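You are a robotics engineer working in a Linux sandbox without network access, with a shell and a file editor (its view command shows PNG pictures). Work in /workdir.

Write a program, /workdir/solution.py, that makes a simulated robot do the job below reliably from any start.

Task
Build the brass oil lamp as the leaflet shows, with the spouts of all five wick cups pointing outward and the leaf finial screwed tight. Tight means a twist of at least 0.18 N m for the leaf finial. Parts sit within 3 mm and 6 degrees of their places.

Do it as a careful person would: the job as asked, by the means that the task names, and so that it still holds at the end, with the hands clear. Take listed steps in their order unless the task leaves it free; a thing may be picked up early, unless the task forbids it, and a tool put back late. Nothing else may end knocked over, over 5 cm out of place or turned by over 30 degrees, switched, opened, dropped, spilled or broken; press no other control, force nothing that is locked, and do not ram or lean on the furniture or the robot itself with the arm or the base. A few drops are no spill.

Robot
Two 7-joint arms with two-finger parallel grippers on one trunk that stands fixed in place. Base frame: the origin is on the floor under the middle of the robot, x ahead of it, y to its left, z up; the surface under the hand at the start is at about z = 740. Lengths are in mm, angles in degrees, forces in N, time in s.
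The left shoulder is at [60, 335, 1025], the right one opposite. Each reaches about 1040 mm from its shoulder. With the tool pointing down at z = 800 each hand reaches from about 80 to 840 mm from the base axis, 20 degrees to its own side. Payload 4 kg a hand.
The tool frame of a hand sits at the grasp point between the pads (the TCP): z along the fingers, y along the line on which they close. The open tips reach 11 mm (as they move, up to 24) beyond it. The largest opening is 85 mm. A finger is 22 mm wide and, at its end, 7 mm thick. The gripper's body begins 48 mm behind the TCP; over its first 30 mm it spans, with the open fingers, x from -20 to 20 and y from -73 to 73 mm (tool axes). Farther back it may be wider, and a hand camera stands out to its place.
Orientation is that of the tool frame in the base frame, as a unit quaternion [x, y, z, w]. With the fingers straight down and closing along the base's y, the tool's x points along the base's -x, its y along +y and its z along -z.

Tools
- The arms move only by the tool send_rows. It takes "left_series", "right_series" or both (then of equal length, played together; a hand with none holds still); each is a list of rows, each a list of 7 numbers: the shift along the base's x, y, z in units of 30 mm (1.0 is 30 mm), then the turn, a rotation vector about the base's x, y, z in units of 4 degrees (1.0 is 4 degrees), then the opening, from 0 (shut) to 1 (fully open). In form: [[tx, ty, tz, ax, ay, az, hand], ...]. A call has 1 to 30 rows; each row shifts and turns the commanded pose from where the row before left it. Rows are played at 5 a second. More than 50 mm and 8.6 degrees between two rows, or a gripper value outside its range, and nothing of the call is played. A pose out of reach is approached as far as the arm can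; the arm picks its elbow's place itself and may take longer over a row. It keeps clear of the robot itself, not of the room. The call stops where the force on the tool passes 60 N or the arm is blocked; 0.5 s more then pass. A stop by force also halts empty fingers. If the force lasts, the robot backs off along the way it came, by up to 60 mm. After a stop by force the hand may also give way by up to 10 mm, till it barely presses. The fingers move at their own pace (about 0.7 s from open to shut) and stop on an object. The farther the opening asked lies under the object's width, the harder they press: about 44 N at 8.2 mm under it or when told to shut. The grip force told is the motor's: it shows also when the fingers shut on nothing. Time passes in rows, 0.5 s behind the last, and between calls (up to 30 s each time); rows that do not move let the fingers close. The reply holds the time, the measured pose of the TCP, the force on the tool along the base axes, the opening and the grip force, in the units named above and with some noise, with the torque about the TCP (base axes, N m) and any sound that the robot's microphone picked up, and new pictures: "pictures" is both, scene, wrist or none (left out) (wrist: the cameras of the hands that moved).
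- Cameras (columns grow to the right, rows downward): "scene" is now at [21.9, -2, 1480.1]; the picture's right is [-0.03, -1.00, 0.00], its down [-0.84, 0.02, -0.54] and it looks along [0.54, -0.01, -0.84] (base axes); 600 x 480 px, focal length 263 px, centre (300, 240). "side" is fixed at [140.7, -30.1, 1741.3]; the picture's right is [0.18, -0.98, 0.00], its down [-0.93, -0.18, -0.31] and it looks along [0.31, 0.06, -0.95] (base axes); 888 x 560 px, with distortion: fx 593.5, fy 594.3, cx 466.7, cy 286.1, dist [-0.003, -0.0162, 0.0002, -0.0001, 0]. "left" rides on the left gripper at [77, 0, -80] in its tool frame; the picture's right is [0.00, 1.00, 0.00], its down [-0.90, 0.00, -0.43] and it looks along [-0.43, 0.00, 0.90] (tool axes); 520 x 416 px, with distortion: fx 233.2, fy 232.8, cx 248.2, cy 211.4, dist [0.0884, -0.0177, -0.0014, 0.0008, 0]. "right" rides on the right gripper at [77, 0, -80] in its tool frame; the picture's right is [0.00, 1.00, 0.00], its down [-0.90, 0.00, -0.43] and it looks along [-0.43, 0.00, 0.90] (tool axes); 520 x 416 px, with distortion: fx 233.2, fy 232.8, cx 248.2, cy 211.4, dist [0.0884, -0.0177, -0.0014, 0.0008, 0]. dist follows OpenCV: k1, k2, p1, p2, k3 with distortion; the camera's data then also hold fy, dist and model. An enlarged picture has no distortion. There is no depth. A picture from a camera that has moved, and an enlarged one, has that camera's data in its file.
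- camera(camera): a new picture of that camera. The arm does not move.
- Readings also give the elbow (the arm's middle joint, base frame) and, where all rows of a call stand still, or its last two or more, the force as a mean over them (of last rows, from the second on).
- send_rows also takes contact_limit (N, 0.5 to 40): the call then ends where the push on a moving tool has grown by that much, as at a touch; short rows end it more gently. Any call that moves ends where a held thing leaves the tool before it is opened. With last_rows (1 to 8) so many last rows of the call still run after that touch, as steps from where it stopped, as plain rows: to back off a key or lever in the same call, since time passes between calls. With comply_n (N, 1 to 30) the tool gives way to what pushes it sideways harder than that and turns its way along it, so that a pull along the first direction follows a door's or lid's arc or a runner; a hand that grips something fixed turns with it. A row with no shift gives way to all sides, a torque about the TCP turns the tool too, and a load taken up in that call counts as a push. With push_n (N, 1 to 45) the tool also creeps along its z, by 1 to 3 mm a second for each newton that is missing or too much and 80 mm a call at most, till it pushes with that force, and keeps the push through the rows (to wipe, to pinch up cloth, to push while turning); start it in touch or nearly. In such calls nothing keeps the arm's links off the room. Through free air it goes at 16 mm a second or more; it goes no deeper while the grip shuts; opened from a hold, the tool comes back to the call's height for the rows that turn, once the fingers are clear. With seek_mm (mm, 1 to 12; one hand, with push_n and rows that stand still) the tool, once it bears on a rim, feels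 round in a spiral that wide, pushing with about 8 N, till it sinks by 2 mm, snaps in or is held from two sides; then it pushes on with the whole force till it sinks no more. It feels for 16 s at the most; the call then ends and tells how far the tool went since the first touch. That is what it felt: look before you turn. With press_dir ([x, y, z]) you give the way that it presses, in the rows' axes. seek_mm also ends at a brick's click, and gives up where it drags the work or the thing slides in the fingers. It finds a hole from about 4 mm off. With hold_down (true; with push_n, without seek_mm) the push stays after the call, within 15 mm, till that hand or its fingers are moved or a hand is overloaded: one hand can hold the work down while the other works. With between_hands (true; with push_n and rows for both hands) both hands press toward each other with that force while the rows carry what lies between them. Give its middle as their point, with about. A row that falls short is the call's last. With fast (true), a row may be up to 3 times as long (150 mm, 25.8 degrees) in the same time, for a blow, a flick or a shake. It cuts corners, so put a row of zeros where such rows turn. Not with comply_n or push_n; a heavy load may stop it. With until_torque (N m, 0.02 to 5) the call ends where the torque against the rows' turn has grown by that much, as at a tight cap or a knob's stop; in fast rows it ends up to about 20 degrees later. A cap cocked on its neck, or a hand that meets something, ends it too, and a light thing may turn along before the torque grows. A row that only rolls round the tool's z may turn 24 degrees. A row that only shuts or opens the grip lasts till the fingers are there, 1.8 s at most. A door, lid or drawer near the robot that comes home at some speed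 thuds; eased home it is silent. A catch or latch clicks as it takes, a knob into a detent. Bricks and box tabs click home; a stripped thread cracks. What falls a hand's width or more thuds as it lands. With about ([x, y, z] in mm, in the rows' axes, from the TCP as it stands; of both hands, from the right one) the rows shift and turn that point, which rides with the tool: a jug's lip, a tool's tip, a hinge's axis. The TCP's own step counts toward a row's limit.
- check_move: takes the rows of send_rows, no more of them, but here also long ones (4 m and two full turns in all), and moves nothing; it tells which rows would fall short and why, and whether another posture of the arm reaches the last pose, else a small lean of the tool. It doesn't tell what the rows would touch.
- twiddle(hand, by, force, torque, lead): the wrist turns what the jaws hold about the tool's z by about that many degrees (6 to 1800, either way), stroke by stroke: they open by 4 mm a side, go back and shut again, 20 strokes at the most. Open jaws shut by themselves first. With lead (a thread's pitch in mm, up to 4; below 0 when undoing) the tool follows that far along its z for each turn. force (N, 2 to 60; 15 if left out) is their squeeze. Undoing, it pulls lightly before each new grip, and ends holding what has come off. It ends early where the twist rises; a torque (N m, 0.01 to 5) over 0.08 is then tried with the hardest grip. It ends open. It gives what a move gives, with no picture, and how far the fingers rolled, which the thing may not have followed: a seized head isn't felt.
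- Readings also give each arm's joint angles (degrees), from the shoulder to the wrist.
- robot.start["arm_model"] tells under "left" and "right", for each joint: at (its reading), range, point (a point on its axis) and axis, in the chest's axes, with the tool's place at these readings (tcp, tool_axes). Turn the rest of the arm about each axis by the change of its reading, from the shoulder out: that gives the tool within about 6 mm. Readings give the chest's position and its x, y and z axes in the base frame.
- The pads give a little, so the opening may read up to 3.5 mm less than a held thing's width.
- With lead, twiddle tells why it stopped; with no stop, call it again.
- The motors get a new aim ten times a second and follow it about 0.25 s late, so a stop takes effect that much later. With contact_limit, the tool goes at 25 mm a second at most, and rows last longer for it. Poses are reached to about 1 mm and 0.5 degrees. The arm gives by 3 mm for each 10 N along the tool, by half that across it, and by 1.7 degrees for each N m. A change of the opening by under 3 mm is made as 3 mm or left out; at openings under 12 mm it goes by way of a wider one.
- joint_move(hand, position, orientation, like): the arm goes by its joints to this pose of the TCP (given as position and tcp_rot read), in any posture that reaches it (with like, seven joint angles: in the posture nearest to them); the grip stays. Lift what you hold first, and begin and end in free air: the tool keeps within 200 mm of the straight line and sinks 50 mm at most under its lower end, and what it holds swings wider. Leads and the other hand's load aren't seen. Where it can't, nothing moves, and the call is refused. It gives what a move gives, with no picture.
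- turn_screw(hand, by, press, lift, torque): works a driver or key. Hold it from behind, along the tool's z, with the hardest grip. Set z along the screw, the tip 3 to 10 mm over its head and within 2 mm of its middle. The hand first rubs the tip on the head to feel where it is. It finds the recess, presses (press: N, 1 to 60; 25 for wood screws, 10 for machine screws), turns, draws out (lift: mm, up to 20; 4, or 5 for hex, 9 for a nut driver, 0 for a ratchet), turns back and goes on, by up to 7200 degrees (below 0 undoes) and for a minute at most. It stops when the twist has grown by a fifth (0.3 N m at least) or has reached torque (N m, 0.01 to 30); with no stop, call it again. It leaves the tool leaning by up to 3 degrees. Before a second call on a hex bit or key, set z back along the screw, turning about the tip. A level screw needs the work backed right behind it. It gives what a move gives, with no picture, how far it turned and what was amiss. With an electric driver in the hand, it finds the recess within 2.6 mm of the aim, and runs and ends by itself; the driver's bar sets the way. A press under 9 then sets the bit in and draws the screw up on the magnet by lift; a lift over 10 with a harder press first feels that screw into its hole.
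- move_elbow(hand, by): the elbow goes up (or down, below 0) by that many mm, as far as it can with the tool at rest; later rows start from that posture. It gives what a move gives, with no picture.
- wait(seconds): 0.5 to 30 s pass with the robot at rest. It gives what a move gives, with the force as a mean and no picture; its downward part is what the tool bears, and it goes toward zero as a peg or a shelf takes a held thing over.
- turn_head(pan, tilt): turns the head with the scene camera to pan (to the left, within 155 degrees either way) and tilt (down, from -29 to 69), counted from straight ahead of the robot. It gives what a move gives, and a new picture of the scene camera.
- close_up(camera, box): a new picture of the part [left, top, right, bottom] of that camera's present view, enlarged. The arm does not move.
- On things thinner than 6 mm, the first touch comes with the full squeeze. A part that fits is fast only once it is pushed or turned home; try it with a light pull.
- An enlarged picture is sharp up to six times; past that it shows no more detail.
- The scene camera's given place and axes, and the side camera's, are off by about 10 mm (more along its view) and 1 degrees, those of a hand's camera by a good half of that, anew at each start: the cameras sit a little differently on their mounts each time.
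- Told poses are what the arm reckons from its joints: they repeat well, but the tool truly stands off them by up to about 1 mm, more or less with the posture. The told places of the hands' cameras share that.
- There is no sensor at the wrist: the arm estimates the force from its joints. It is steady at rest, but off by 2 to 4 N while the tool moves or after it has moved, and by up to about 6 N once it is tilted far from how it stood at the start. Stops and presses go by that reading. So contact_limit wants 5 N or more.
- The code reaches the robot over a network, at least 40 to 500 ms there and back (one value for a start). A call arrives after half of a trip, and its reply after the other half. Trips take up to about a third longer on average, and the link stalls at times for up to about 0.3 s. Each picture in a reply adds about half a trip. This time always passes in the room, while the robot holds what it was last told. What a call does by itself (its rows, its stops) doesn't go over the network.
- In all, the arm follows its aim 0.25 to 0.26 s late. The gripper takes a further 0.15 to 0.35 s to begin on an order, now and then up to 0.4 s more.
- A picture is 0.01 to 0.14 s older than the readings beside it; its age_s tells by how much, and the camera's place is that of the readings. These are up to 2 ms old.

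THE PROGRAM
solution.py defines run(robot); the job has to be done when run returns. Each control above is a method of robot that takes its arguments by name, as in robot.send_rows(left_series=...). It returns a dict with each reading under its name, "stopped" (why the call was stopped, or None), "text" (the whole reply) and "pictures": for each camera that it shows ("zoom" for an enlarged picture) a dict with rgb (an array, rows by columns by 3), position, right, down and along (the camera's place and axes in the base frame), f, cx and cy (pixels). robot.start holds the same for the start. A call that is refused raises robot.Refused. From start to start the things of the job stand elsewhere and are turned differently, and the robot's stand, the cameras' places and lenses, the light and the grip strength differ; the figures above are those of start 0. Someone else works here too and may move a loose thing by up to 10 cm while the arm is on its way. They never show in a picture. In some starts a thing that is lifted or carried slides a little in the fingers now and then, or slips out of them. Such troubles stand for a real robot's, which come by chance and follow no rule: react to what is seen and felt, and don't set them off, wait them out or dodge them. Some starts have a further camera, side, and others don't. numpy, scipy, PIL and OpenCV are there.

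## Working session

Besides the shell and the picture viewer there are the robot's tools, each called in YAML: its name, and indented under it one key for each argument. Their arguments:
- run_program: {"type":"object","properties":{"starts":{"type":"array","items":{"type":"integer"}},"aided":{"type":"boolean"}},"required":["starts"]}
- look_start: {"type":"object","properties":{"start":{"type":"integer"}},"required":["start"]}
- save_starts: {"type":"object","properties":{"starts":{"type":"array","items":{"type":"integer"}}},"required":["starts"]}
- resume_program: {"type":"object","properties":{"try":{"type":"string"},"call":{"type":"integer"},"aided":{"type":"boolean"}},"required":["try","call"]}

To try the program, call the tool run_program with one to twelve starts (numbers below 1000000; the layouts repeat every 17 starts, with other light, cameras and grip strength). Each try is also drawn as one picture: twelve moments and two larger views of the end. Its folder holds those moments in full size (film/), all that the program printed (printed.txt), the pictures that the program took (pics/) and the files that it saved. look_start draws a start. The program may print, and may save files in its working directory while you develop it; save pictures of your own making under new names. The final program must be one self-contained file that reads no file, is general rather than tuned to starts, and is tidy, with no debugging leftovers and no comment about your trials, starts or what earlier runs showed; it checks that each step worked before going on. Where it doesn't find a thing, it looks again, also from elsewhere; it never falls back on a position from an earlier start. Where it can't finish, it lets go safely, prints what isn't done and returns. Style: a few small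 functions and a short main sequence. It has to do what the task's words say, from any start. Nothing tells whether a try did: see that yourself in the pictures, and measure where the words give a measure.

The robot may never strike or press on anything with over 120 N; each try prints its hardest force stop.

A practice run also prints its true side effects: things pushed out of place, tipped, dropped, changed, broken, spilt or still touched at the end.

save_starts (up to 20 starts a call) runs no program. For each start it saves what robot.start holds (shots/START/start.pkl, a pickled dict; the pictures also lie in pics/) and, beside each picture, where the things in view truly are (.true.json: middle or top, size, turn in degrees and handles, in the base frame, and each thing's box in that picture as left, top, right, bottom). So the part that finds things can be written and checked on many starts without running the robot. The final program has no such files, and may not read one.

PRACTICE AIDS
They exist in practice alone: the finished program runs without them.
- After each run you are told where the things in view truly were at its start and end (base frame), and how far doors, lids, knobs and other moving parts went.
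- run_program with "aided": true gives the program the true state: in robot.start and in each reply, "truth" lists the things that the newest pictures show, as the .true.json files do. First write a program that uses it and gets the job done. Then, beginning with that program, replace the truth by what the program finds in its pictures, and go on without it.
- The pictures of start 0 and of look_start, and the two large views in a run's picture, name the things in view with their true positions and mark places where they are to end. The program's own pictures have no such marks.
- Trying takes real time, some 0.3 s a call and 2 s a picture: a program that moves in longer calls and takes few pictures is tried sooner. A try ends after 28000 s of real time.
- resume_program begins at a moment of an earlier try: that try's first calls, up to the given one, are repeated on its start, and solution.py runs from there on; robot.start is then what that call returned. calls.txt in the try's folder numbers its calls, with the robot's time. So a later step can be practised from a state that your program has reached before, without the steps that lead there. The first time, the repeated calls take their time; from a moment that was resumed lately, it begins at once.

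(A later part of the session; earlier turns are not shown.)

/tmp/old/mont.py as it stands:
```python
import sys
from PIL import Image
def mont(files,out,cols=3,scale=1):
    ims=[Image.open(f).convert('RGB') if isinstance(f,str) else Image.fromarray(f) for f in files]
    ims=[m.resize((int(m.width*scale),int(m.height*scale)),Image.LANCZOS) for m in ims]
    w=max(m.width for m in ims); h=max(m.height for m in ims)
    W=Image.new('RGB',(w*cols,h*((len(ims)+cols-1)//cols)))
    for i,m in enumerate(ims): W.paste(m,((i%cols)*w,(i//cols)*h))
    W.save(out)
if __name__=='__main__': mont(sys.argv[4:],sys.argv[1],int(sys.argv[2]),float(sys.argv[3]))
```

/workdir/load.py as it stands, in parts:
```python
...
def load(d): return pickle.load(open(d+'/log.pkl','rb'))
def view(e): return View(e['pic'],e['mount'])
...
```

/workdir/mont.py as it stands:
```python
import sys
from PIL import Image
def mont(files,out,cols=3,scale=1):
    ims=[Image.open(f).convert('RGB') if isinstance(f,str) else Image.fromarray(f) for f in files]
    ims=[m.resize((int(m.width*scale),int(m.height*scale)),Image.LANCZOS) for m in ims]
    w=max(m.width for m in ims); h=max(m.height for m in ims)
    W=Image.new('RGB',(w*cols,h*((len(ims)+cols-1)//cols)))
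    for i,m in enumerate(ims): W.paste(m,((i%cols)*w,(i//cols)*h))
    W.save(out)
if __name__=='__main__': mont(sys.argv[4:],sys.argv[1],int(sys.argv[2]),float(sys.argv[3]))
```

```bash
cd /workdir; cat dbg.py dev_solution.py sm.sh cs.py ov.py slips.py mk.py; ls runs | tail -30; nproc
```

```text
"""dev only: wraps lamp.py with prints and picture logs"""
import sys,time,pickle,traceback,os
import numpy as np, lamp, harness
from lamp import *
np.set_printoptions(precision=1,suppress=True,linewidth=160)
def tl(T): return np.degrees(np.arctan2(-T[2,0],-T[2,2]))
class Spy:
    def __init__(s,robot):
        s.robot=harness.Proxy(robot); s.log=[]; s.t0=time.time(); s.undo=[]
        s.robot.t=robot.start.get('t',0)
        if 'left' not in robot.start.get('pictures',{}):
            s.robot.start=dict(robot.start,pictures={c:s.robot.camera(camera=c)['pictures'][c] for c in('left','right')})
    def wrap(s,owner,name,after):
        f=getattr(owner,name)
        def g(*a,**k):
            r=f(*a,**k)
            try: after(r,*a,**k)
            except Exception: print('spy',name,traceback.format_exc()[-200:])
            return r
        setattr(owner,name,g); s.undo.append((owner,name,f))
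    def true(s,kind,p):
        c=[(np.linalg.norm(c-p),c,t) for k,c,t in harness.things(s.robot.last.get('truth') or []) if k==kind]
        if not c: return ''
        _,c,t=min(c,key=lambda x:x[0]); return f"err{p-c} t{t['tilt']} y{t['yaw']}"
    def install(s):
        R=s.robot
        F=lambda arm:np.array(R.last.get(arm.side+'_ft_force',0))
        def look(v,arm,point,radius): s.log.append(dict(side=arm.side,point=np.array(point),radius=radius,pic=R.last['pictures']['zoom'],mount=arm.mount.copy(),T=arm.T.copy(),width=arm.width,n=len(R.calls),truth=R.last.get('truth'),fits=[]))
        s.wrap(Arm,'look',look)
        s.wrap(lamp,'refine',lambda p,*a:s.log[-1]['fits'].append((p.kind,p.T,p.score)))
        best=lambda:max(f[2] for f in s.log[-1]['fits'])
        s.wrap(Builder,'calibrate',lambda r,b,a:print('cal',a.side,R.t,a.mount[:3,3],b.foot.T[:2,3]))
        s.wrap(Builder,'survey',lambda r,b,*a:print('survey',R.t,' '.join(f'{p.kind[:3]}/{lean(p.T):.0f}:{p.score:.2f}' for p in b.loose()),b.missing()))
        def nm(m,b,*a):
            if m: print(f"#{len(R.calls)} t{R.t:.0f} {m.part.kind}/{lean(m.part.T):.0f} {m.arm.side[0]}{'SUL'[m.goal]}({tl(m.part.T@m.grasp.G):.0f},{tl(m.target@m.grasp.G):.0f}) c{m.cost:.0f} w{m.grasp.width}g{m.grasp.cost:.0f}")
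            s.save(b)
        s.wrap(Builder,'next_move',nm); s.wrap(Builder,'tidying_move',nm)
        s.wrap(Builder,'find_lamp',lambda r,b:print(f" lamp[{len(s.log)-1}] {best():.2f}",b.foot.T[:2,3],s.true('foot',b.foot.middle)))
        s.wrap(Builder,'locate',lambda r,b,arm,p:print(f" loc[{len(s.log)-1}]",r,p.kind,f"{p.score:.2f} l{lean(p.T):.1f}",s.true(p.kind,p.middle)))
        def ins(r,b,arm,p):
            f=max(s.log[-1]['fits'],key=lambda f:f[2]); print(f" insp[{len(s.log)-1}]",p.fitted,f"{f[2]:.2f} d{offset(p.T,f[1])[:3]} l{lean(f[1]):.1f}",f"yaw{wrap(bearing(p.T[:3,0])-bearing(p.T[:3,3]-b.foot.middle)):.1f}"*(p.kind=='cup'))
        s.wrap(Builder,'inspect',ins)
        def ih(G,arm,kind,G0):
            T=arm.T@inv(G); d=offset(inv(G0),inv(G)); print(f" hand[{len(s.log)-1}] w{arm.width} {best():.2f} d{d} l{lean(T):.1f}",s.true(kind,carry(T,SHAPE[kind].middle)))
        s.wrap(lamp,'in_hand',ih)
        s.wrap(lamp,'sight',lambda p,arm,name,T0:print(f" {name}[{len(s.log)-1}] {best():.2f} d{p-carry(T0,SHAPE[name].middle)}"))
        def sink(r,arm,h,step,*a):
            if r and (step>1 or arm.T[2,3]-h>4): print(f"  stop z-aim {arm.T[2,3]-h:.1f} step{step} F{F(arm)} {r[:40]}")
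        s.wrap(Arm,'sink',sink)
        s.wrap(lamp,'thread_on',lambda r,arm,e,seat:print(f" seated {r} {arm.T[2,3]-seat[2,3]:.1f} F{F(arm)}"))
        s.wrap(Arm,'roll',lambda r,arm,deg,*a,**k:(r or abs(deg)<10) and print(f"  roll {deg:.0f} z{arm.T[2,3]:.1f} tw{arm.twist} j7 {arm.joints[6]:.0f} {(r or '')[:45]}"))
        s.wrap(lamp,'screw_on',lambda r,arm,e,seat:print(f" screwed {r} {arm.T[2,3]-seat[2,3]:.1f} j{arm.joints}"))
        s.wrap(Arm,'rest',lambda r,arm:arm.T[2,3]>960 and arm.T[2,3]<1000 and print(f"   rest {r} w{arm.width}"))
        s.wrap(lamp,'tighten',lambda r,arm:print(f"  tighten {r}"))
        s.wrap(Builder,'take_stock',lambda r,b:print(' stock',b.lacking()[:1],len(b.fitted('cup')),'cups'))
        s.wrap(Builder,'make_room',lambda r,b,*a:print(' room',b.foot.T[:2,3]))
        s.wrap(Builder,'askew',lambda r,b,c:print(f"  askew {r:.1f}"))
        s.wrap(Builder,'turn_outward',lambda r,b,m:print("  turned in place"))
        s.wrap(lamp,'set_down',lambda r,arm,T:print(f" down {r} {arm.T[2,3]-T[2,3]:.1f} F{F(arm)}"))
    def save(s,b):
        st=dict(board=b.board,leaflet=b.leaflet,foot=b.foot.T,failed=b.failed,parts=[(p.kind,p.T,p.score,p.fitted) for p in b.parts],arms=[(a.mount,a.wall,a.aim) for a in b.arms])
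        pickle.dump(st,open(f'state{len(s.robot.calls)}.pkl','wb'))
    def restore(s,b,path):
        st=pickle.load(open(path,'rb')); b.board,b.leaflet,b.foot=st['board'],st['leaflet'],Part('foot',st['foot'],1,True); b.parts=[Part(*p) for p in st['parts']]
        for a,v in zip(b.arms,st['arms']): a.mount,a.wall,a.aim=v
    def done(s):
        for o,n,f in s.undo: setattr(o,n,f)
        pickle.dump(dict(log=s.log,truth=s.robot.truth),open('log.pkl','wb'))
        with open('calls_full.txt','w') as f:
            for i,(n,k,r) in enumerate(s.robot.calls):
                if n!='close_up': f.write(f"--- {i+1} {n} { {a:(len(v),np.sum(v,0).round(2).tolist()) if 'series' in a else v for a,v in k.items()} }\n{r and r['text']}\n")
        print('end t',s.robot.t,'real',round(time.time()-s.t0))

def twist_first(spy):
    """test: turns one cup askew before the last check"""
    f=Builder.touch_up; spy.undo.append((Builder,'touch_up',f))
    def g(b):
        rng=np.random.default_rng(int(b.foot.T[0,3])); c=b.fitted('cup')[rng.integers(5)]; by=rng.choice([-20,-9,7,14]); T=c.T
        c.fitted=False; m=b.next_move('cup'); print('INJECT',by,T[:2,3])
        if m and m.goal==SEAT:
            arm=b.take(m.arm); arm.grip(m.grasp.opening); arm.travel(shifted(c.T@m.grasp.G,HOVER*UP))
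            if b.locate(arm,c):
                clasp(arm,c.T@m.grasp.G,m.grasp); arm.roll(by,2,about=(c.T-arm.T)[:3,3].tolist()); release(arm,m.grasp.opening)
        c.fitted=True; c.T=T; f(b)
    Builder.touch_up=g
def main(robot,state=None,tidy=True,body=None,tail=2500,inject=False):
    import io,contextlib
    spy=Spy(robot); spy.install(); inject and twist_first(spy); out=open('full.txt','w',buffering=1)
    with contextlib.redirect_stdout(out):
        try:
            if state is None: lamp.run(spy.robot)
            else:
                b=Builder(spy.robot); spy.restore(b,'/workdir/runs/'+state)
                if body: body(b,spy)
                else:
                    if tidy: b.lay_out()
                    b.assemble()
        except BaseException: print(traceback.format_exc()[-500:])
        finally: spy.done()
    out.close(); print(open('full.txt').read()[-tail:])
import sys; sys.path.insert(0,"/workdir")
from dbg import *
def run(robot): main(robot,tail=300)
#!/bin/bash
# summary of anomalies of runs: sm.sh 024
for d in runs/$1*; do echo "== $d"; grep "^#" $d/full.txt | awk '{printf "%s %s %s| ", $3,$4,$5}'; echo; grep -v "^#\|roll\|^cal\|^survey\|stop z-aim [45]\.\|^end" $d/full.txt | awk '/False|stop|Looking|Stopped|Error|stays|screwed/ {print; next} /^ (hand|loc|insp|tip|seat|lamp)\[/ {for(i=1;i<=NF;i++) if($i ~ /^0\.[0-9][0-9]$/){ if($i<0.53) print; break}}' | cut -c1-120; done
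"""python3 cs.py RUNDIR first last : compact list of calls"""
import sys,re,glob
d=glob.glob('runs/'+sys.argv[1]+'*')[0]; a,b=map(int,sys.argv[2:4])
for blk in open(d+'/calls_full.txt').read().split('--- ')[1:]:
    n=int(blk.split()[0])
    if not a<=n<=b: continue
    head=blk.split('\n')[0]; side='left' if 'left' in head else 'right'
    g=lambda k:(re.search(rf'^{k}: (.*)$',blk,re.M) or [0,''])[1]
    head=re.sub(r"'orientation.*|'like.*|\{|\}|'|_series|send_rows ",'',head); head=re.sub(r'(\d\.\d\d)\d+',r'\1',head)
    extra=[l[:110] for l in blk.split('\n')[1:] if l and not re.match(r'(left|right|t:|chest|head)',l)]
    print(head[:95],'|',g('t'),g(side+'_position'),'w',g(side+'_opening'),g(side+'_gripper_force'),'F',g(side+'_ft_force'),*extra)
"""python3 ov.py RUN i j k ... : overlays of the best fit on logged looks"""
import sys
from load import *
d=glob.glob('runs/'+sys.argv[1]+'*')[0]; L=load(d)['log']; ims=[]
for a in sys.argv[2:]:
    e=L[int(a)]; v=view(e); v.fingers=e['T'],hand_boxes(max(e['width']-3,4.5),e['width'])[:6]
    f=max(e['fits'],key=lambda f:f[2]) if e['fits'] else None
    im=overlay(v,[(SHAPE[f[0]],f[1])] if f else [])
    cv2.putText(im,f"{a} {f and f[0]} {f and round(f[2],2)}",(5,20),0,.7,(255,255,0),2); ims.append(im)
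mont(ims,'pics/ov.png',min(3,len(ims)))
import re,glob,sys,os,numpy as np
for d in sorted(sum((glob.glob('runs/'+a+'*') for a in sys.argv[1:]),[])):
    if not os.path.exists(d+'/calls_full.txt'): continue
    txt=open(d+'/calls_full.txt').read().split('--- ')[1:]; prev={}; n={'left':0,'right':0}
    for c in txt:
        for s in ('left','right'):
            m=re.search(s+r'_position: (\[.*?\])',c); o=re.search(s+r'_opening: ([-\d.]+)',c); f=re.search(s+r'_gripper_force: ([-\d.]+)',c)
            if not m: continue
            w,F,p=float(o[1]),float(f[1]),np.array(eval(m[1])).round()
            if s in prev and prev[s][1]>15 and prev[s][0]>3:
                n[s]+=1
                if w<1.5: print(d[5:],c.split()[0],c.split()[1],s,'w',prev[s][0],'call no',n[s],prev[s][2],'->',p,re.findall(r'(?:sound|heard|microphone)[^\n]*',c),re.findall(r'stopped[^\n;]*',c))
            else: n[s]=0
            prev[s]=w,F,p
import glob
open('/workdir/lamp.py','w').write('\n\n\n'.join(open(f).read().strip('\n') for f in sorted(glob.glob('/workdir/src/*.py')))+'\n')
024_start61
024_start62
024_start63
024_start64
024_start65
024_start66
024_start67
025_start68
025_start69
025_start70
025_start71
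025_start72
025_start73
025_start74
025_start75
026_start71
026_start75
026_start76
026_start77
026_start78
026_start79
027_start75
028_start71
028_start80
028_start81
028_start82
028_start83
028_start84
028_start85
028_start86
2
```

```bash
cd /workdir; tail -30 runs/028_start71/full.txt | cut -c1-150; grep -c '^---' runs/028_start71/calls_full.txt; grep -n "screwed\|tighten" runs/02[468]_*/full.txt | cut -c1-120
```

```text
#315 t669 saucer/0 lS(0,-0) c1 w24g0
Looking again, as the drip saucer is no longer where it was.
 lamp[81] 0.51 [594.9  99. ] err[-1.1  0.   0. ] t0 y151.0
  askew 0.2
  askew 1.2
  askew 1.8
  askew -0.2
  askew 2.9
survey 733.3 sau/0:0.86 bea/1:0.81 fin/1:0.66 []
 stock ['saucer'] 5 cups
#360 t733 saucer/0 lS(0,-0) c3 w24g0
 loc[112] True saucer 0.78 l0.0 err[-0.3  0.5  0.5] t0 y179.0
 hand[113] w23.2 0.85 d[ 0.2  0.8  0.4  0.  -0.   0.1] l0.1 err[-0.9 -0.2  0.7] t0 y14.0
 tip[114] 0.74 d[ 0.5 -0.3  0.3]
 seated True 0.3 F[-2.4  0.6  4.4]
 insp[115] True 0.78 d[ 0.3 -0.1  0.4] l0.2 
#383 t799 bead/1 lS(1,-0) c10 w27g1
 loc[116] True bead 0.80 l0.0 err[-0.7  0.5  0.5] t0 y132.0
 hand[117] w26.7 0.88 d[-0.4 -0.2  0.3 -0.  -0.  -0. ] l0.1 err[-0.8  0.7  0.7] t0 y132.0
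 tip[118] 0.76 d[ 1.1 -0.2 -0. ]
 seated True 0.1 F[-1.7 -1.8  3.7]
 insp[119] True 0.79 d[ 0.   0.8 -0. ] l0.4 
#407 t842 finial/1 lS(1,-0) c4 w5g0
 loc[120] True finial 0.66 l0.0 err[-0.6  0.7  0.3] t0 y175.0
 hand[121] w4.9 0.71 d[-0.5 -0.5  0.8  0.  -0.   2.1] l0.2 err[-0.5  0.3  0. ] t0 y120.0
 tip[122] 0.70 d[0.7 0.1 0.2]
   rest 0.07 w4.9
Stopped, as the finial does not get tight. Not fitted: leaf finial
   rest -0.08 w44.1
end t 1063.5 real 1596
361
runs/024_start61/full.txt:132:  tighten 0.35
runs/024_start61/full.txt:133: screwed True 0.3 j[  24.    31.1   -0.8   76.5    0.7   72.2 -119.5]
runs/024_start62/full.txt:143:  tighten 0.03
runs/024_start62/full.txt:146:  tighten 0.30
runs/024_start62/full.txt:147: screwed True 0.1 j[  39.6   11.7   -1.6  105.9    1.7   62.9 -123.2]
runs/024_start63/full.txt:102:  tighten -0.06
runs/024_start63/full.txt:105:  tighten 0.24
runs/024_start63/full.txt:108:  tighten 0.37
runs/024_start63/full.txt:109: screwed True -1.8 j[ 10.5  35.  -38.3  78.2  21.2  73.2  18.1]
runs/024_start64/full.txt:118:  tighten 0.28
runs/024_start64/full.txt:119: screwed True 0.7 j[ 42.2  44.4   3.2  51.7  -2.1  84.  126.4]
runs/024_start65/full.txt:102:  tighten 0.02
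runs/024_start65/full.txt:105:  tighten 0.46
runs/024_start65/full.txt:106: screwed True -1.2 j[  22.2   33.3   -1.    72.6    0.9   74.  -113.6]
runs/024_start66/full.txt:122:  tighten 0.03
runs/024_start66/full.txt:125:  tighten 0.32
runs/024_start66/full.txt:126: screwed True 0.9 j[  37.4   36.3    1.8   67.    -1.4   76.4 -113.9]
runs/024_start67/full.txt:129:  tighten 0.48
runs/024_start67/full.txt:130: screwed True 0.2 j[  20.6   12.1    1.2  105.3   -0.2   62.6 -119.6]
runs/026_start75/full.txt:99:  tighten False
runs/026_start75/full.txt:104:  tighten True
runs/026_start75/full.txt:105: screwed True -0.4 j[  24.6   31.3   -1.5   75.9    0.7   72.7 -121.9]
runs/026_start76/full.txt:120:  tighten False
runs/026_start76/full.txt:128:  tighten True
runs/026_start76/full.txt:129: screwed True 1.0 j[  24.    40.9   -3.7   58.8    3.    80.3 -113.3]
runs/026_start77/full.txt:140:  tighten True
runs/026_start77/full.txt:141: screwed True -0.2 j[  33.2    9.4   -2.2  108.7    0.1   61.6 -127.8]
runs/026_start78/full.txt:133:  tighten True
runs/026_start78/full.txt:134: screwed True 0.6 j[  24.7   30.8    0.9   76.8   -0.5   72.4 -113.3]
runs/026_start79/full.txt:199:  tighten True
runs/026_start79/full.txt:200: screwed True 1.0 j[ 54.9  30.5  -3.3  77.2   0.9  72.5 141.3]
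runs/028_start80/full.txt:109:  tighten True
runs/028_start80/full.txt:110: screwed True 0.4 j[  33.3   29.8    0.8   78.2   -0.1   72.  -122.1]
runs/028_start81/full.txt:139:  tighten False
runs/028_start81/full.txt:144:  tighten False
runs/028_start81/full.txt:150:  tighten True
runs/028_start81/full.txt:151: screwed True -0.3 j[  29.9   33.1   -1.3   72.8    2.1   74.7 -122.6]
runs/028_start82/full.txt:142:  tighten True
runs/028_start82/full.txt:143: screwed True -0.7 j[  32.9   40.8   -3.6   58.4    1.9   80.5 -128.8]
runs/028_start84/full.txt:125:  tighten False
runs/028_start84/full.txt:131:  tighten True
runs/028_start84/full.txt:132: screwed True -0.3 j[  23.5   11.6    4.5  106.2   -1.4   61.9 -124.9]
runs/028_start85/full.txt:113:  tighten True
runs/028_start85/full.txt:114: screwed True 0.6 j[ 44.2  25.7   3.6  85.3  -1.6  69.4 123.7]
runs/028_start86/full.txt:137:  tighten True
runs/028_start86/full.txt:138: screwed True 2.2 j[ 42.9  31.2  -1.7  76.   -1.6  73.5 116. ]
```

```bash
cd /workdir; python3 cs.py 028_start71 415 500 | cut -c1-200; python3 cs.py 028_start86 440 600 | tail -60 | cut -c1-200
```

```text
415 left: (1, [0.0, 0.0, 0.0, 0.0, 0.0, 0.0, 0.0]) | 861.5 [402.2, -206.3, 799.1] w 4.9 32.8 F [-0.7, -2.2, 1.8]
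416 left: (5, [0.0, 0.0, 2.17, 0.0, 0.0, 0.0, 0.0]) | 863.2 [402.2, -206.2, 865.0] w 4.9 32.4 F [-1.3, 1.4, 1.3]
417 joint_move hand: left, position: [597.47, 94.42, 1047.78],  | 877.6 [597.5, 93.9, 1047.7] w 4.9 32.4 F [-0.8, -2.2, 1.8]
418 left: (4, [0.0, 0.0, 0.0, 0.0, 0.0, 0.0, 0.0]) | 879.0 [597.5, 94.0, 1047.6] w 4.9 31.9 F [-1.0, -2.0, 1.9]
421 left: (1, [-0.06, 0.2, 0.0, -0.04, 0.05, -0.04, 0.0]) | 881.0 [595.6, 100.0, 1048.5] w 4.9 32.6 F [0.3, -0.7, -1.5]
422 left: (4, [0.0, -0.0, -1.63, 0.07, -0.05, 0.08, 0.0]) | 882.4 [595.9, 100.6, 999.0] w 4.9 32.9 F [-0.3, 0.4, 0.3]
423 left: (1, [-0.01, -0.02, 0.02, -0.07, -0.07, -0.07, 0.0]) | 883.2 [595.4, 100.1, 1000.1] w 4.9 32.4 F [-1.1, -0.4, 1.8]
424 left: (16, [0.0, 0.0, -0.52, 0.0, 0.0, 0.0, 0.0]), contact_limit: 6 | 886.9 [595.8, 99.3, 988.8] w 4.9 32.4 F [-1.6, -0.5, 5.8]
425 left: (4, [0.0, 0.0, 0.0, 0.0, 0.0, 0.0, 0.0]) | 888.3 [595.8, 99.3, 988.8] w 4.9 32.3 F [-1.7, -0.3, 5.8]
426 left: (23, [0.0, 0.0, 0.0, 0.0, 0.0, -45.0, 0.0]), until_torque: 0.3 | 893.5 [597.1, 98.0, 988.2] w 4.9 32.7 F [2.0, -4.7, 6.5]
427 left: (1, [0.0, 0.0, 0.0, 0.0, 0.0, 0.0, 0.52]) | 895.2 [597.1, 97.9, 988.2] w 44.1 0.2 F [-0.9, -1.9, 1.0]
428 left: (23, [0.0, 0.0, 0.0, 0.0, 0.0, 45.0, 11.91]) | 900.4 [594.9, 99.5, 983.9] w 44.1 0.0 F [-0.1, 0.5, 1.2]
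429 left: (1, [0.0, 0.0, -0.02, 0.0, 0.0, 0.0, 0.52]) | 901.2 [595.5, 99.7, 983.5] w 44.1 0.1 F [-0.6, -0.8, -0.3]
430 left: (1, [0.0, 0.0, 0.0, 0.0, 0.0, 0.0, 0.0]) | 903.0 [595.5, 99.7, 983.6] w 4.9 32.4 F [-0.3, -0.8, -0.1]
431 left: (23, [0.0, 0.0, 0.0, 0.0, 0.0, -44.99, 0.0]), until_torque: 0.3 | 909.0 [596.9, 97.8, 983.1] w 4.9 32.0 F [3.5, -4.2, 1.7]
432 left: (1, [0.0, 0.0, 0.0, 0.0, 0.0, 0.0, 0.52]) | 910.8 [596.9, 97.7, 983.1] w 44.1 0.1 F [-1.2, -1.9, 1.5]
433 left: (23, [0.0, 0.0, 0.0, 0.0, 0.0, 45.0, 11.91]) | 916.0 [595.1, 99.2, 983.0] w 44.1 0.0 F [-1.4, 0.1, 1.8]
434 left: (1, [0.0, 0.0, -0.02, 0.0, 0.0, 0.0, 0.52]) | 916.7 [595.4, 99.6, 983.2] w 44.1 0.0 F [-0.9, 0.2, 1.5]
435 left: (1, [0.0, 0.0, 0.0, 0.0, 0.0, 0.0, 0.0]) | 918.6 [595.4, 99.7, 982.7] w 4.9 32.2 F [-1.6, -0.9, 0.2]
436 left: (23, [0.0, 0.0, 0.0, 0.0, 0.0, -45.09, 0.0]), until_torque: 0.3 | 923.8 [596.4, 98.2, 982.3] w 5.2 32.4 F [1.1, -6.0, 0.0]
437 left: (1, [0.0, 0.0, 0.0, 0.0, 0.0, 0.0, 0.52]) | 925.5 [596.6, 98.0, 982.3] w 44.1 0.0 F [-1.4, -0.5, 1.0]
438 left: (23, [0.0, 0.0, 0.0, 0.0, 0.0, 45.0, 11.91]) | 930.7 [595.4, 99.4, 982.6] w 44.1 0.1 F [-1.3, -0.9, 0.1]
439 left: (1, [0.0, 0.0, -0.02, 0.0, 0.0, 0.0, 0.52]) | 931.5 [595.6, 99.7, 982.4] w 44.1 0.0 F [-1.3, -0.9, 0.2]
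440 left: (1, [0.0, 0.0, 0.0, 0.0, 0.0, 0.0, 0.0]) | 933.4 [595.2, 99.4, 982.3] w 4.9 33.0 F [-2.5, -1.2, 1.0]
441 left: (23, [0.0, 0.0, 0.0, 0.0, 0.0, -44.99, 0.0]), until_torque: 0.3 | 939.3 [596.4, 98.5, 981.9] w 4.9 32.6 F [1.8, -0.9, 1.2]
442 left: (1, [0.0, 0.0, 0.0, 0.0, 0.0, 0.0, 0.52]) | 940.7 [595.3, 99.4, 982.5] w 44.1 0.1 F [-2.9, -1.0, 1.4]
443 left: (23, [0.0, 0.0, 0.0, 0.0, 0.0, 45.0, 11.91]) | 945.9 [595.5, 99.4, 982.2] w 44.1 0.1 F [-1.4, 0.1, 0.4]
444 left: (1, [0.0, 0.0, -0.02, 0.0, 0.0, 0.0, 0.52]) | 946.6 [595.6, 99.5, 982.1] w 44.1 0.1 F [-1.3, 0.5, 0.1]
445 left: (1, [0.0, 0.0, 0.0, 0.0, 0.0, 0.0, 0.0]) | 948.0 [595.3, 99.4, 982.1] w 4.9 32.5 F [-2.3, 0.3, 1.1]
446 left: (23, [0.0, 0.0, 0.0, 0.0, 0.0, -45.13, 0.0]), until_torque: 0.3 | 953.5 [596.0, 98.5, 981.4] w 4.9 32.4 F [-0.3, -1.0, 1.3]
447 left: (1, [0.0, 0.0, 0.0, 0.0, 0.0, 0.0, 0.52]) | 954.9 [595.9, 99.5, 981.3] w 44.1 0.0 F [-1.1, 0.8, 0.7]
448 left: (23, [0.0, 0.0, 0.0, 0.0, 0.0, 45.0, 11.91]) | 960.1 [595.5, 99.9, 981.7] w 44.1 0.1 F [-0.4, -0.2, 1.7]
449 left: (1, [0.0, 0.0, -0.02, 0.0, 0.0, 0.0, 0.52]) | 960.8 [595.5, 99.7, 981.3] w 44.1 0.1 F [-0.8, -0.1, 1.4]
450 left: (1, [0.0, 0.0, 0.0, 0.0, 0.0, 0.0, 0.0]) | 962.4 [595.1, 99.5, 981.2] w 4.9 32.6 F [-1.7, 0.3, 1.7]
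451 left: (23, [0.0, 0.0, 0.0, 0.0, 0.0, -44.99, 0.0]), until_torque: 0.3 | 968.0 [596.2, 98.2, 980.5] w 4.9 32.4 F [3.0, -4.3, 2.3]
452 left: (1, [0.0, 0.0, 0.0, 0.0, 0.0, 0.0, 0.52]) | 969.3 [595.9, 99.8, 981.4] w 44.1 0.1 F [-1.3, -1.7, 2.6]
453 left: (23, [0.0, 0.0, 0.0, 0.0, 0.0, 45.0, 11.91]) | 974.5 [595.3, 100.1, 980.6] w 44.1 0.0 F [-1.3, -1.5, 0.5]
454 left: (1, [0.0, 0.0, -0.02, 0.0, 0.0, 0.0, 0.52]) | 975.3 [595.7, 99.8, 980.1] w 44.1 0.1 F [-1.4, -1.3, 0.1]
455 left: (1, [0.0, 0.0, 0.0, 0.0, 0.0, 0.0, 0.0]) | 976.8 [595.2, 99.3, 980.1] w 4.9 32.6 F [-2.6, -1.9, -0.6]
456 left: (23, [0.0, 0.0, 0.0, 0.0, 0.0, -45.0, 0.0]), until_torque: 0.3 | 982.0 [596.0, 98.6, 979.4] w 5.2 32.3 F [0.6, -2.9, 1.8]
457 left: (1, [0.0, 0.0, 0.0, 0.0, 0.0, 0.0, 0.52]) | 983.4 [595.8, 99.6, 980.5] w 44.1 0.1 F [-0.6, -0.7, -0.5]
458 left: (23, [0.0, 0.0, 0.0, 0.0, 0.0, 45.0, 11.91]) | 988.5 [595.2, 100.1, 980.5] w 44.1 0.1 F [-1.5, -1.2, 0.6]
459 left: (1, [0.0, 0.0, -0.02, 0.0, 0.0, 0.0, 0.52]) | 989.3 [595.2, 100.1, 979.7] w 44.1 0.0 F [-0.8, -2.2, 0.1]
460 left: (1, [0.0, 0.0, 0.0, 0.0, 0.0, 0.0, 0.0]) | 990.7 [595.2, 99.5, 979.6] w 4.9 32.5 F [-0.9, -2.0, 0.5]
461 left: (23, [0.0, 0.0, 0.0, 0.0, 0.0, -45.06, 0.0]), until_torque: 0.3 | 995.9 [596.0, 98.9, 978.8] w 4.9 32.4 F [0.2, -1.7, 1.4]
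462 left: (1, [0.0, 0.0, 0.0, 0.0, 0.0, 0.0, 0.52]) | 997.3 [595.9, 99.8, 980.0] w 44.1 0.1 F [-1.6, 0.1, 1.1]
463 left: (23, [0.0, 0.0, 0.0, 0.0, 0.0, 45.0, 11.91]) | 1002.5 [595.1, 99.5, 979.9] w 44.1 0.1 F [-1.1, -0.3, 1.5]
464 left: (1, [0.0, 0.0, -0.02, 0.0, 0.0, 0.0, 0.52]) | 1003.2 [595.2, 99.6, 978.9] w 44.1 0.1 F [-0.3, 0.1, 1.2]
465 left: (1, [0.0, 0.0, 0.0, 0.0, 0.0, 0.0, 0.0]) | 1004.6 [595.0, 99.5, 978.7] w 4.9 32.7 F [-1.5, -0.3, 0.8]
466 left: (23, [0.0, 0.0, 0.0, 0.0, 0.0, -44.96, 0.0]), until_torque: 0.3 | 1009.8 [596.1, 98.5, 978.2] w 5.2 32.8 F [-0.2, -3.4, -0.9]
467 left: (1, [0.0, 0.0, 0.0, 0.0, 0.0, 0.0, 0.52]) | 1011.1 [595.8, 99.7, 979.1] w 44.1 0.0 F [0.3, -2.2, 0.8]
468 left: (23, [0.0, 0.0, 0.0, 0.0, 0.0, 45.0, 11.91]) | 1016.3 [595.3, 99.3, 979.0] w 44.1 0.0 F [-2.3, -0.3, 1.6]
469 left: (1, [0.0, 0.0, -0.02, 0.0, 0.0, 0.0, 0.52]) | 1017.1 [595.5, 99.6, 978.9] w 44.1 0.1 F [-2.3, -0.2, 1.6]
470 left: (1, [0.0, 0.0, 0.0, 0.0, 0.0, 0.0, 0.0]) | 1018.6 [595.2, 99.2, 978.8] w 4.9 31.9 F [-2.2, -0.8, 1.8]
471 left: (23, [0.0, 0.0, 0.0, 0.0, 0.0, -45.02, 0.0]), until_torque: 0.3 | 1026.2 [595.9, 99.0, 978.1] w 5.2 32.9 F [-0.8, -3.3, -1.6]
472 left: (1, [0.0, 0.0, 0.0, 0.0, 0.0, 0.0, 0.52]) | 1027.6 [595.7, 100.0, 978.3] w 44.1 0.1 F [-2.2, 0.6, 2.0]
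473 left: (23, [0.0, 0.0, 0.0, 0.0, 0.0, 45.0, 11.91]) | 1032.7 [595.9, 99.6, 978.6] w 44.1 0.0 F [-1.4, -1.4, -0.7]
474 left: (1, [0.0, 0.0, -0.02, 0.0, 0.0, 0.0, 0.52]) | 1033.5 [595.4, 99.4, 978.6] w 44.1 0.0 F [-0.1, 0.5, 2.4]
475 left: (1, [0.0, 0.0, 0.0, 0.0, 0.0, 0.0, 0.0]) | 1035.4 [595.2, 99.3, 978.1] w 4.9 32.6 F [-2.8, 0.3, 1.8]
476 left: (23, [0.0, 0.0, 0.0, 0.0, 0.0, -45.02, 0.0]), until_torque: 0.3 | 1040.9 [595.5, 99.1, 977.5] w 4.9 32.5 F [-3.0, -4.3, 1.6]
477 left: (1, [0.0, 0.0, 0.0, 0.0, 0.0, 0.0, 0.52]) | 1042.3 [595.6, 99.7, 978.6] w 44.1 0.0 F [-2.7, -0.8, 0.5]
478 left: (23, [0.0, 0.0, 0.0, 0.0, 0.0, 45.0, 11.91]) | 1047.5 [595.4, 99.3, 978.3] w 44.1 0.1 F [0.2, -0.6, 1.0]
479 left: (1, [0.0, 0.0, -0.02, 0.0, 0.0, 0.0, 0.52]) | 1048.2 [595.7, 99.6, 976.9] w 44.1 0.0 F [-0.2, -0.8, 0.2]
480 left: (1, [0.0, 0.0, 0.0, 0.0, 0.0, 0.0, 0.0]) | 1049.6 [595.2, 99.4, 977.0] w 4.9 32.0 F [-1.4, -1.9, 0.0]
481 left: (1, [0.0, 0.0, 0.0, 0.0, 0.0, 0.0, 0.52]) | 1051.2 [595.2, 99.5, 977.1] w 44.1 0.1 F [-1.0, -1.2, -0.7]
482 left: (4, [0.0, 0.0, 0.0, 0.0, 0.0, 0.0, 2.07]) | 1052.5 [595.2, 99.5, 977.0] w 44.1 0.0 F [-1.0, -1.4, -0.6]
483 left: (2, [0.0, 0.0, 1.93, 0.0, 0.0, 0.0, 1.04]) | 1054.3 [595.6, 99.8, 1034.5] w 44.1 0.0 F [1.8, -0.4, 2.4]
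484 joint_move hand: left, position: [174.16, 335.0, 1209.84],  | 1062.2 [174.4, 335.0, 1209.2] w 44.1 0.0 F [0.3, -1.3, 1.4]
485 right: (4, [0.0, 0.0, 0.0, 0.0, 0.0, 0.0, 2.64]) | 1063.5 [174.0, -334.9, 1209.8] w 56.0 0.2 F [0.5, -1.2, -1.3]
531 joint_move hand: right, position: [375.66, 35.95, 1029.58],  | 1180.5 [375.7, 36.2, 1029.9] w 22.0 38.8 F [1.5, -1.0, -2.8]
532 right: (4, [0.0, 0.0, 0.0, 0.0, 0.0, 0.0, 0.0]) | 1181.9 [375.9, 36.1, 1029.7] w 22.0 38.5 F [1.4, -1.0, -2.7]
535 right: (2, [1.43, -0.01, 0.0, 0.03, 0.0, 0.03, 0.0]) | 1184.0 [419.1, 36.1, 1029.3] w 22.0 38.7 F [-0.3, -0.8, -2.3]
536 right: (4, [-0.01, -0.01, -1.62, 0.03, -0.03, 0.03, 0.0]) | 1185.4 [418.0, 35.6, 980.5] w 22.0 39.0 F [0.5, -0.1, -2.0]
537 right: (1, [0.02, 0.01, 0.01, 0.0, 0.0, -0.11, 0.0]) | 1186.3 [419.0, 35.7, 981.1] w 22.0 39.0 F [0.2, -0.2, -2.3]
538 right: (11, [0.0, 0.0, -0.41, 0.0, 0.0, 0.0, 0.0]), contact_limit: 10 | 1189.2 [419.0, 36.0, 969.2] w 22.0 38.6 F [-0.2, -0.9, -1.4]
539 right: (9, [0.0, 0.0, -1.45, 0.0, 0.0, 0.0, 0.0]), contact_limit: 12 | 1191.6 [419.2, 36.1, 925.2] w 22.0 38.9 F [0.6, 0.0, -2.1]
540 right: (8, [0.0, 0.0, -0.23, 0.0, 0.0, 0.0, 0.0]), contact_limit: 8 | 1193.9 [419.2, 36.2, 922.0] w 22.0 38.8 F [-0.5, -2.0, 4.8]
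541 right: (1, [0.0, 0.0, 0.0, 0.0, 0.0, 0.0, 0.45]) | 1195.6 [419.2, 36.2, 922.0] w 37.6 0.1 F [0.7, -0.6, -0.5]
542 right: (5, [0.0, 0.0, 2.17, 0.0, 0.0, 0.0, 2.24]) | 1197.2 [418.8, 35.9, 984.2] w 37.6 0.0 F [1.0, 0.1, -1.4]
544 right: (2, [0.0, 0.0, 1.69, 0.0, 0.0, 0.0, 0.89]) | 1200.1 [418.8, 36.0, 1034.7] w 37.6 0.0 F [0.8, 0.0, -1.5]
545 joint_move hand: right, position: [174.16, -335.0, 1209.84],  | 1203.9 [173.5, -335.5, 1209.8] w 37.6 0.1 F [0.9, -0.7, -1.6]
546 left: (1, [0.0, 0.0, 0.0, 0.0, 0.0, 0.0, 0.48]) | 1204.8 [174.5, 334.7, 1209.9] w 40.8 0.1 F [1.5, 0.1, 2.1]
547 joint_move hand: left, position: [668.00, 224.82, 1035.0],  | 1209.0 [667.8, 224.4, 1034.4] w 40.8 0.0 F [1.4, 0.7, 1.8]
548 left: (7, [0.01, 0.01, -6.63, 0.01, 0.0, 0.03, 3.38]) | 1211.1 [667.9, 226.0, 836.5] w 40.8 0.2 F [1.6, -0.1, 0.8]
550 left: (2, [-0.02, -0.03, -1.06, 0.03, -0.16, -0.01, 0.96]) | 1214.8 [667.4, 225.0, 804.2] w 40.8 0.1 F [1.9, 0.4, 1.7]
551 left: (9, [0.0, 0.0, -1.15, 0.0, 0.0, 0.0, 4.34]), contact_limit: 10 | 1217.2 [667.8, 224.7, 770.1] w 40.8 0.0 F [1.1, 0.6, 1.7]
552 left: (1, [0.0, 0.0, 0.0, 0.0, 0.0, 0.0, 0.0]) | 1218.7 [667.6, 224.6, 770.1] w 26.8 38.5 F [1.2, 0.5, 1.9]
553 left: (5, [0.0, 0.0, 2.17, 0.0, 0.0, 0.0, 0.0]) | 1220.4 [667.1, 224.9, 835.8] w 26.8 38.1 F [1.7, -0.4, -0.6]
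554 joint_move hand: left, position: [446.45, 86.25, 1021.97],  | 1230.3 [446.5, 85.7, 1022.1] w 26.8 38.7 F [-0.9, -1.9, 1.7]
555 left: (4, [0.0, 0.0, 0.0, 0.0, 0.0, 0.0, 0.0]) | 1231.8 [446.4, 85.8, 1022.0] w 26.8 38.6 F [-1.0, -2.0, 1.6]
558 left: (2, [-0.74, -1.38, 0.0, 0.03, -0.08, -0.01, 0.0]) | 1234.1 [424.1, 45.4, 1022.0] w 26.4 39.7 F [-0.2, -1.6, 1.5]
559 left: (4, [0.0, -0.03, -1.65, -0.0, 0.08, -0.03, 0.0]) | 1235.6 [423.9, 44.2, 972.3] w 26.4 38.0 F [-0.3, -2.2, 1.9]
560 left: (10, [0.0, 0.0, -0.4, 0.0, 0.0, 0.0, 0.0]), contact_limit: 10 | 1238.3 [424.0, 43.8, 960.7] w 26.4 38.9 F [-1.4, -2.5, 2.3]
561 left: (4, [0.0, 0.0, -0.58, 0.0, 0.0, 0.0, 0.0]), contact_limit: 12 | 1239.7 [424.3, 43.7, 943.5] w 26.4 39.0 F [-1.1, -2.8, 1.7]
562 left: (8, [0.0, 0.0, -0.25, 0.0, 0.0, 0.0, 0.0]), contact_limit: 8 | 1242.0 [424.5, 43.8, 939.3] w 26.4 38.4 F [-1.2, -1.9, 8.7]
563 left: (1, [0.0, 0.0, 0.0, 0.0, 0.0, 0.0, 0.48]) | 1243.9 [424.5, 43.9, 939.2] w 41.2 0.1 F [-0.4, -2.7, 2.2]
564 left: (5, [0.0, 0.0, 2.17, 0.0, 0.0, 0.0, 2.41]) | 1245.5 [424.2, 44.4, 1001.6] w 41.2 0.0 F [-0.7, -2.9, 2.1]
566 left: (2, [0.0, 0.0, 1.11, 0.0, 0.0, 0.0, 0.96]) | 1247.0 [424.2, 44.4, 1034.2] w 41.2 0.0 F [-0.8, -2.5, 2.6]
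567 joint_move hand: left, position: [174.16, 335.0, 1209.84],  | 1253.8 [173.9, 335.2, 1209.7] w 41.2 0.1 F [2.3, -0.1, 1.4]
568 right: (1, [0.0, 0.0, 0.0, 0.0, 0.0, 0.0, 0.22]) | 1255.1 [173.8, -335.3, 1210.0] w 18.9 0.1 F [0.6, -0.8, -1.8]
569 joint_move hand: right, position: [390.70, -311.83, 1035.00],  | 1257.9 [390.7, -311.5, 1034.1] w 18.9 0.1 F [1.2, -0.3, -1.0]
570 right: (6, [0.0, -0.01, -5.68, 0.03, -0.01, -0.03, 1.34]) | 1259.7 [391.2, -311.8, 864.3] w 18.9 0.2 F [0.9, -1.4, -0.8]
572 right: (1, [-0.0, -0.0, -0.97, -0.01, 0.01, 0.06, 0.22]) | 1262.4 [390.8, -311.9, 835.0] w 18.9 0.0 F [0.9, -1.1, -0.9]
573 right: (9, [0.0, 0.0, -1.16, 0.0, 0.0, 0.0, 2.01]), contact_limit: 10 | 1264.9 [390.5, -311.9, 800.7] w 18.9 0.0 F [-0.1, -0.9, -0.6]
574 right: (1, [0.0, 0.0, 0.0, 0.0, 0.0, 0.0, 0.0]) | 1266.3 [390.7, -312.4, 800.8] w 4.8 36.2 F [0.4, -1.2, -1.1]
575 right: (5, [0.0, 0.0, 2.17, 0.0, 0.0, 0.0, 0.0]) | 1268.0 [391.1, -312.4, 865.6] w 4.8 36.4 F [0.0, 0.9, -0.9]
576 joint_move hand: right, position: [424.96, 38.60, 1049.00],  | 1275.3 [424.9, 38.6, 1049.1] w 4.8 36.7 F [1.9, -0.3, -2.4]
577 right: (4, [0.0, 0.0, 0.0, 0.0, 0.0, 0.0, 0.0]) | 1276.8 [425.1, 38.4, 1048.9] w 4.8 36.4 F [1.9, -0.2, -2.4]
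580 right: (1, [-0.12, -0.09, 0.0, 0.07, 0.58, 0.02, 0.0]) | 1279.1 [421.6, 36.2, 1049.4] w 4.8 36.3 F [2.3, -0.4, -1.8]
581 right: (4, [-0.01, -0.01, -1.71, -0.04, 0.07, 0.02, 0.0]) | 1280.5 [420.9, 35.5, 997.0] w 4.8 36.7 F [0.2, -0.7, -1.1]
582 right: (1, [0.02, 0.01, 0.04, 0.01, -0.07, 0.02, 0.0]) | 1281.4 [421.2, 35.5, 998.5] w 5.2 36.7 F [0.4, -0.7, -1.7]
583 right: (16, [0.0, 0.0, -0.51, 0.0, 0.0, 0.0, 0.0]), contact_limit: 6 | 1284.9 [420.5, 36.2, 990.0] w 5.2 36.4 F [0.4, 0.2, 0.0] stopped in row 14 (right hand): the force on the tool changed by as 
584 right: (4, [0.0, 0.0, 0.0, 0.0, 0.0, 0.0, 0.0]) | 1286.4 [420.6, 36.3, 990.0] w 5.2 36.3 F [-1.4, -0.4, 0.2]
585 right: (23, [0.0, 0.0, 0.0, 0.0, 0.0, -45.0, 0.0]), until_torque: 0.3 | 1292.1 [417.8, 36.0, 989.6] w 5.2 36.0 F [-5.1, -2.0, -1.4]
586 right: (1, [0.0, 0.0, 0.0, 0.0, 0.0, 0.0, 0.52]) | 1294.4 [416.8, 35.6, 989.1] w 43.9 0.1 F [0.5, -0.9, -1.8]
587 right: (23, [0.0, 0.0, 0.0, 0.0, 0.0, 45.0, 11.91]) | 1299.7 [421.3, 35.9, 990.0] w 43.9 0.1 F [0.2, 0.3, -1.6]
588 right: (1, [0.0, 0.0, -0.02, 0.0, 0.0, 0.0, 0.52]) | 1300.5 [421.7, 35.9, 988.8] w 43.9 0.0 F [-0.1, 0.3, -1.4]
589 right: (1, [0.0, 0.0, 0.0, 0.0, 0.0, 0.0, 0.0]) | 1302.0 [421.6, 36.7, 988.9] w 5.2 36.8 F [-0.1, 2.3, -1.0]
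590 right: (23, [0.0, 0.0, 0.0, 0.0, 0.0, -44.92, 0.0]), until_torque: 0.3 | 1307.7 [417.7, 36.7, 988.5] w 4.8 36.3 F [-4.5, -2.9, -1.9]
591 right: (1, [0.0, 0.0, 0.0, 0.0, 0.0, 0.0, 0.52]) | 1310.0 [416.5, 35.6, 988.1] w 43.9 0.1 F [0.8, -0.8, -2.5]
592 right: (23, [0.0, 0.0, 0.0, 0.0, 0.0, 45.0, 11.91]) | 1315.3 [421.7, 36.2, 989.6] w 43.9 0.1 F [2.4, -0.3, -0.8]
593 right: (1, [0.0, 0.0, -0.02, 0.0, 0.0, 0.0, 0.52]) | 1316.2 [421.5, 36.0, 988.9] w 43.9 0.0 F [2.0, -0.3, -1.0]
594 right: (1, [0.0, 0.0, 0.0, 0.0, 0.0, 0.0, 0.0]) | 1317.8 [421.3, 36.7, 988.9] w 4.8 36.4 F [1.6, 2.0, -1.2]
595 right: (23, [0.0, 0.0, 0.0, 0.0, 0.0, -45.08, 0.0]), until_torque: 0.3 | 1323.5 [417.4, 36.0, 988.3] w 5.2 36.2 F [-4.3, -1.9, -1.2]
596 right: (1, [0.0, 0.0, 0.0, 0.0, 0.0, 0.0, 0.52]) | 1325.4 [417.2, 35.9, 988.2] w 43.9 0.1 F [1.6, 0.0, -1.4]
597 right: (23, [0.0, 0.0, 0.0, 0.0, 0.0, 45.0, 11.91]) | 1330.7 [421.5, 35.6, 988.6] w 43.9 0.0 F [1.3, -0.3, 0.2]
598 right: (1, [0.0, 0.0, -0.02, 0.0, 0.0, 0.0, 0.52]) | 1331.6 [421.2, 35.8, 988.5] w 43.9 0.0 F [1.1, -0.1, -0.1]
599 right: (1, [0.0, 0.0, 0.0, 0.0, 0.0, 0.0, 0.0]) | 1333.6 [420.7, 36.5, 988.3] w 4.8 36.9 F [1.2, 2.3, -0.1]
600 right: (23, [0.0, 0.0, 0.0, 0.0, 0.0, -45.03, 0.0]), until_torque: 0.3 | 1339.6 [418.1, 36.2, 987.8] w 4.8 36.2 F [-5.9, -2.2, -1.7]
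```

```bash
cd /workdir; grep -n -A12 "INJECT" runs/028_start8[24]/full.txt | cut -c1-150; grep -n "check_cups" /tmp/src_025/*; cat load.py; python3 - <<'E'
from load import *
for r in ('028_start82','028_start84'):
    L=load('runs/'+r)['log']; print(r,len(L))
    for i in range(len(L)-6,len(L)):
        e=L[i]; v=view(e); cs=[f[2] for f in e['fits'] if f[0]=='cup']
        print(i,e['side'],np.round(v.camera[:3,3]-e['point']),e['radius'],np.round(cs,2))
E
```

```text
runs/028_start82/full.txt:146:INJECT 14 [492.6  28.7]
runs/028_start82/full.txt-147- loc[266] True cup 0.69 l0.6 err[ 6.4 -2.7 -1.8] t0 y-124.0
runs/028_start82/full.txt-148-  askew -3.5
runs/028_start82/full.txt-149-The lamp is built.
runs/028_start82/full.txt-150-end t 1999.7 real 2972
--
runs/028_start84/full.txt:135:INJECT -9 [372.4 259.1]
runs/028_start84/full.txt-136- loc[140] True cup 0.74 l0.8 err[ 1.3 -3.4 -0.6] t0 y-148.0
runs/028_start84/full.txt-137-  roll -9 z875.3 tw-0.04 j7 -109 
runs/028_start84/full.txt-138-  askew 1.2
runs/028_start84/full.txt-139-The lamp is built.
runs/028_start84/full.txt-140-end t 1486.0 real 2223
/tmp/src_025/g_build.py:219:    def check_cups(self):
/tmp/src_025/g_build.py:241:        self.survey(on_lamp + (list(self.check_cups()) if self.fitted("bracket") else []))
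import pickle,glob,numpy as np
from lamp import *
import harness
from mont import mont
def load(d): return pickle.load(open(d+'/log.pkl','rb'))
def view(e): return View(e['pic'],e['mount'])
def overlay(view,items,flip=True,up=1):
    im=np.clip(view.rgb,0,255).astype(np.uint8)
    if up!=1: im=cv2.resize(im,None,fx=up,fy=up,interpolation=cv2.INTER_CUBIC)
    for shape,T in items:
        p,at,n=view.edges(shape,T)
        if not len(p): continue
        s,w=view.match(at,n,max(1.2,.3*view.scale(carry(T,shape.middle))))
        for a,ww in zip(at,w): cv2.circle(im,tuple(np.int32(((a+.5)*up-.5)*8)),8,(0,255,0) if ww>.4 else (0,80,255),-1,shift=3)
    return im[::-1,::-1].copy() if flip else im
def emulate(e,point,radius):
    base=e['pic']; v=view(e); q=carry(inv(v.camera),point); f=min(6*233.2,208*q[2]/radius)
    cx,cy=260-f*q[0]/q[2],208-f*q[1]/q[2]
    U,V=np.meshgrid(np.arange(520,dtype=np.float32),np.arange(416,dtype=np.float32)); X,Y=(U+.5-cx)/f,(V+.5-cy)/f
    out=None; best=np.zeros((416,520))
    for t in [base]+e['tiles']:
        u,w=np.float32(X*t['f']+t['cx']-.5),np.float32(Y*t['f']+t['cy']-.5)
        inner=np.minimum(np.minimum(u,519-u),np.minimum(w,415-w))
        if out is not None and not (inner>best).any(): continue
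        src=t['rgb'] if t['f']<1.4*f else cv2.GaussianBlur(t['rgb'],(0,0),.4*t['f']/f)
        im=cv2.remap(src,u,w,cv2.INTER_CUBIC)
        if out is None: out=im; ref=im.astype(float); continue
        ok=(inner>3)&(ref.max(2)<200)&(im.max(2)<200)
        if ok.sum()>200: im=np.uint8(np.clip(im*(ref[ok].mean()/im[ok].mean()),0,255))
        m=inner>best; out[m]=im[m]; best=np.maximum(best,inner)
    v=View(dict(base,rgb=out,f=f,cx=cx,cy=cy),e['mount']); v.raw=out; return v

def truth_pose(k,c,t):
    """rough pose from truth (lean direction unknown for slight tilts)"""
    T=pose(c,t['yaw']-90,t['tilt'],90 if k=='finial' else 0)
    if k=='cup' and t['tilt']==0: T=T@pose([-4,0,0])
    return T@pose(-SHAPE[k].middle)
def side(v,T,w,z0,z1,s=10,shape=None):
    C,A=v.camera[:3,3],v.camera[:3,:3]; O,ax=T[:3,3],T[:3,2]; u=unit(np.cross(ax,C-O))
    K=np.array([[v.f,0,v.centre[0]],[0,v.f,v.centre[1]],[0,0,1]]); M=K@A.T@np.c_[u/s,-ax/s,O-u*w+ax*z1-C]
    im=cv2.warpPerspective(np.uint8(v.rgb),M,(int(2*w*s),int((z1-z0)*s)),flags=cv2.WARP_INVERSE_MAP|cv2.INTER_CUBIC)
    if shape is not None:
        p,at,n=v.edges(shape,T); q=np.c_[at,np.ones(len(at))]@inv(M).T
        for a in q[:,:2]/q[:,2:]: cv2.circle(im,tuple(np.int32(a*8)),10,(0,255,255),-1,shift=3)
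    for z in range(0,int(z1),5): cv2.putText(im,'-%d'%z,(0,int((z1-z)*s)+4),0,.4,(255,255,255),1)
    return im
X={'left':np.array([0.45,4.85,-7.15,-0.16,-0.67,-0.33]),'right':np.array([1.55,-2.2,-6.08,0.29,0.37,0.43])}
def near(i):
    global NL
    if 'NL' not in globals(): NL=pickle.load(open('runs/007_start0/log.pkl','rb'))
    return View(NL[i],nudge(X[NL[i]['hand']]))
def multi(views,k,T,slack=(3,3,1.5,3,3,5)):
    x,f=align(lambda x:[(v,SHAPE[k],T@nudge(x)) for v in views],slack); return T@nudge(x),np.round(f,2)
028_start82 272
266 right [-74.  58. 157.] 55.0 [0.68 0.68 0.69 0.68 0.26 0.21 0.24 0.25 0.21 0.21 0.24 0.31]
267 right [-14.  53. 315.] 50.0 [0.58 0.57 0.45 0.58]
268 right [-53.  -8. 315.] 50.0 [0.59 0.59 0.59 0.59]
269 right [ -7. -64. 315.] 50.0 [0.6  0.6  0.6  0.42]
270 right [ 61. -37. 315.] 50.0 [0.57 0.57 0.55 0.57]
271 right [ 56.  35. 315.] 50.0 [0.53 0.53 0.48 0.53]
028_start84 146
140 left [-47.  81. 148.] 55.0 [0.74 0.74 0.74 0.74 0.23 0.22 0.3  0.26 0.29 0.27 0.2  0.29]
141 left [ 42. -53. 306.] 50.0 [0.6  0.6  0.59 0.48]
142 left [ 72.  14. 306.] 50.0 [0.55 0.55 0.55 0.53]
143 left [ 18.  63. 306.] 50.0 [0.57 0.57 0.58 0.49]
144 left [-45.  26. 306.] 50.0 [0.62 0.63 0.46 0.44]
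145 left [-30. -45. 306.] 50.0 [0.57 0.57 0.47 0.38]
```

```bash
cd /workdir; python3 ov.py 028_start84 141 142 143 144 145 140
```

```text
(no output)
```

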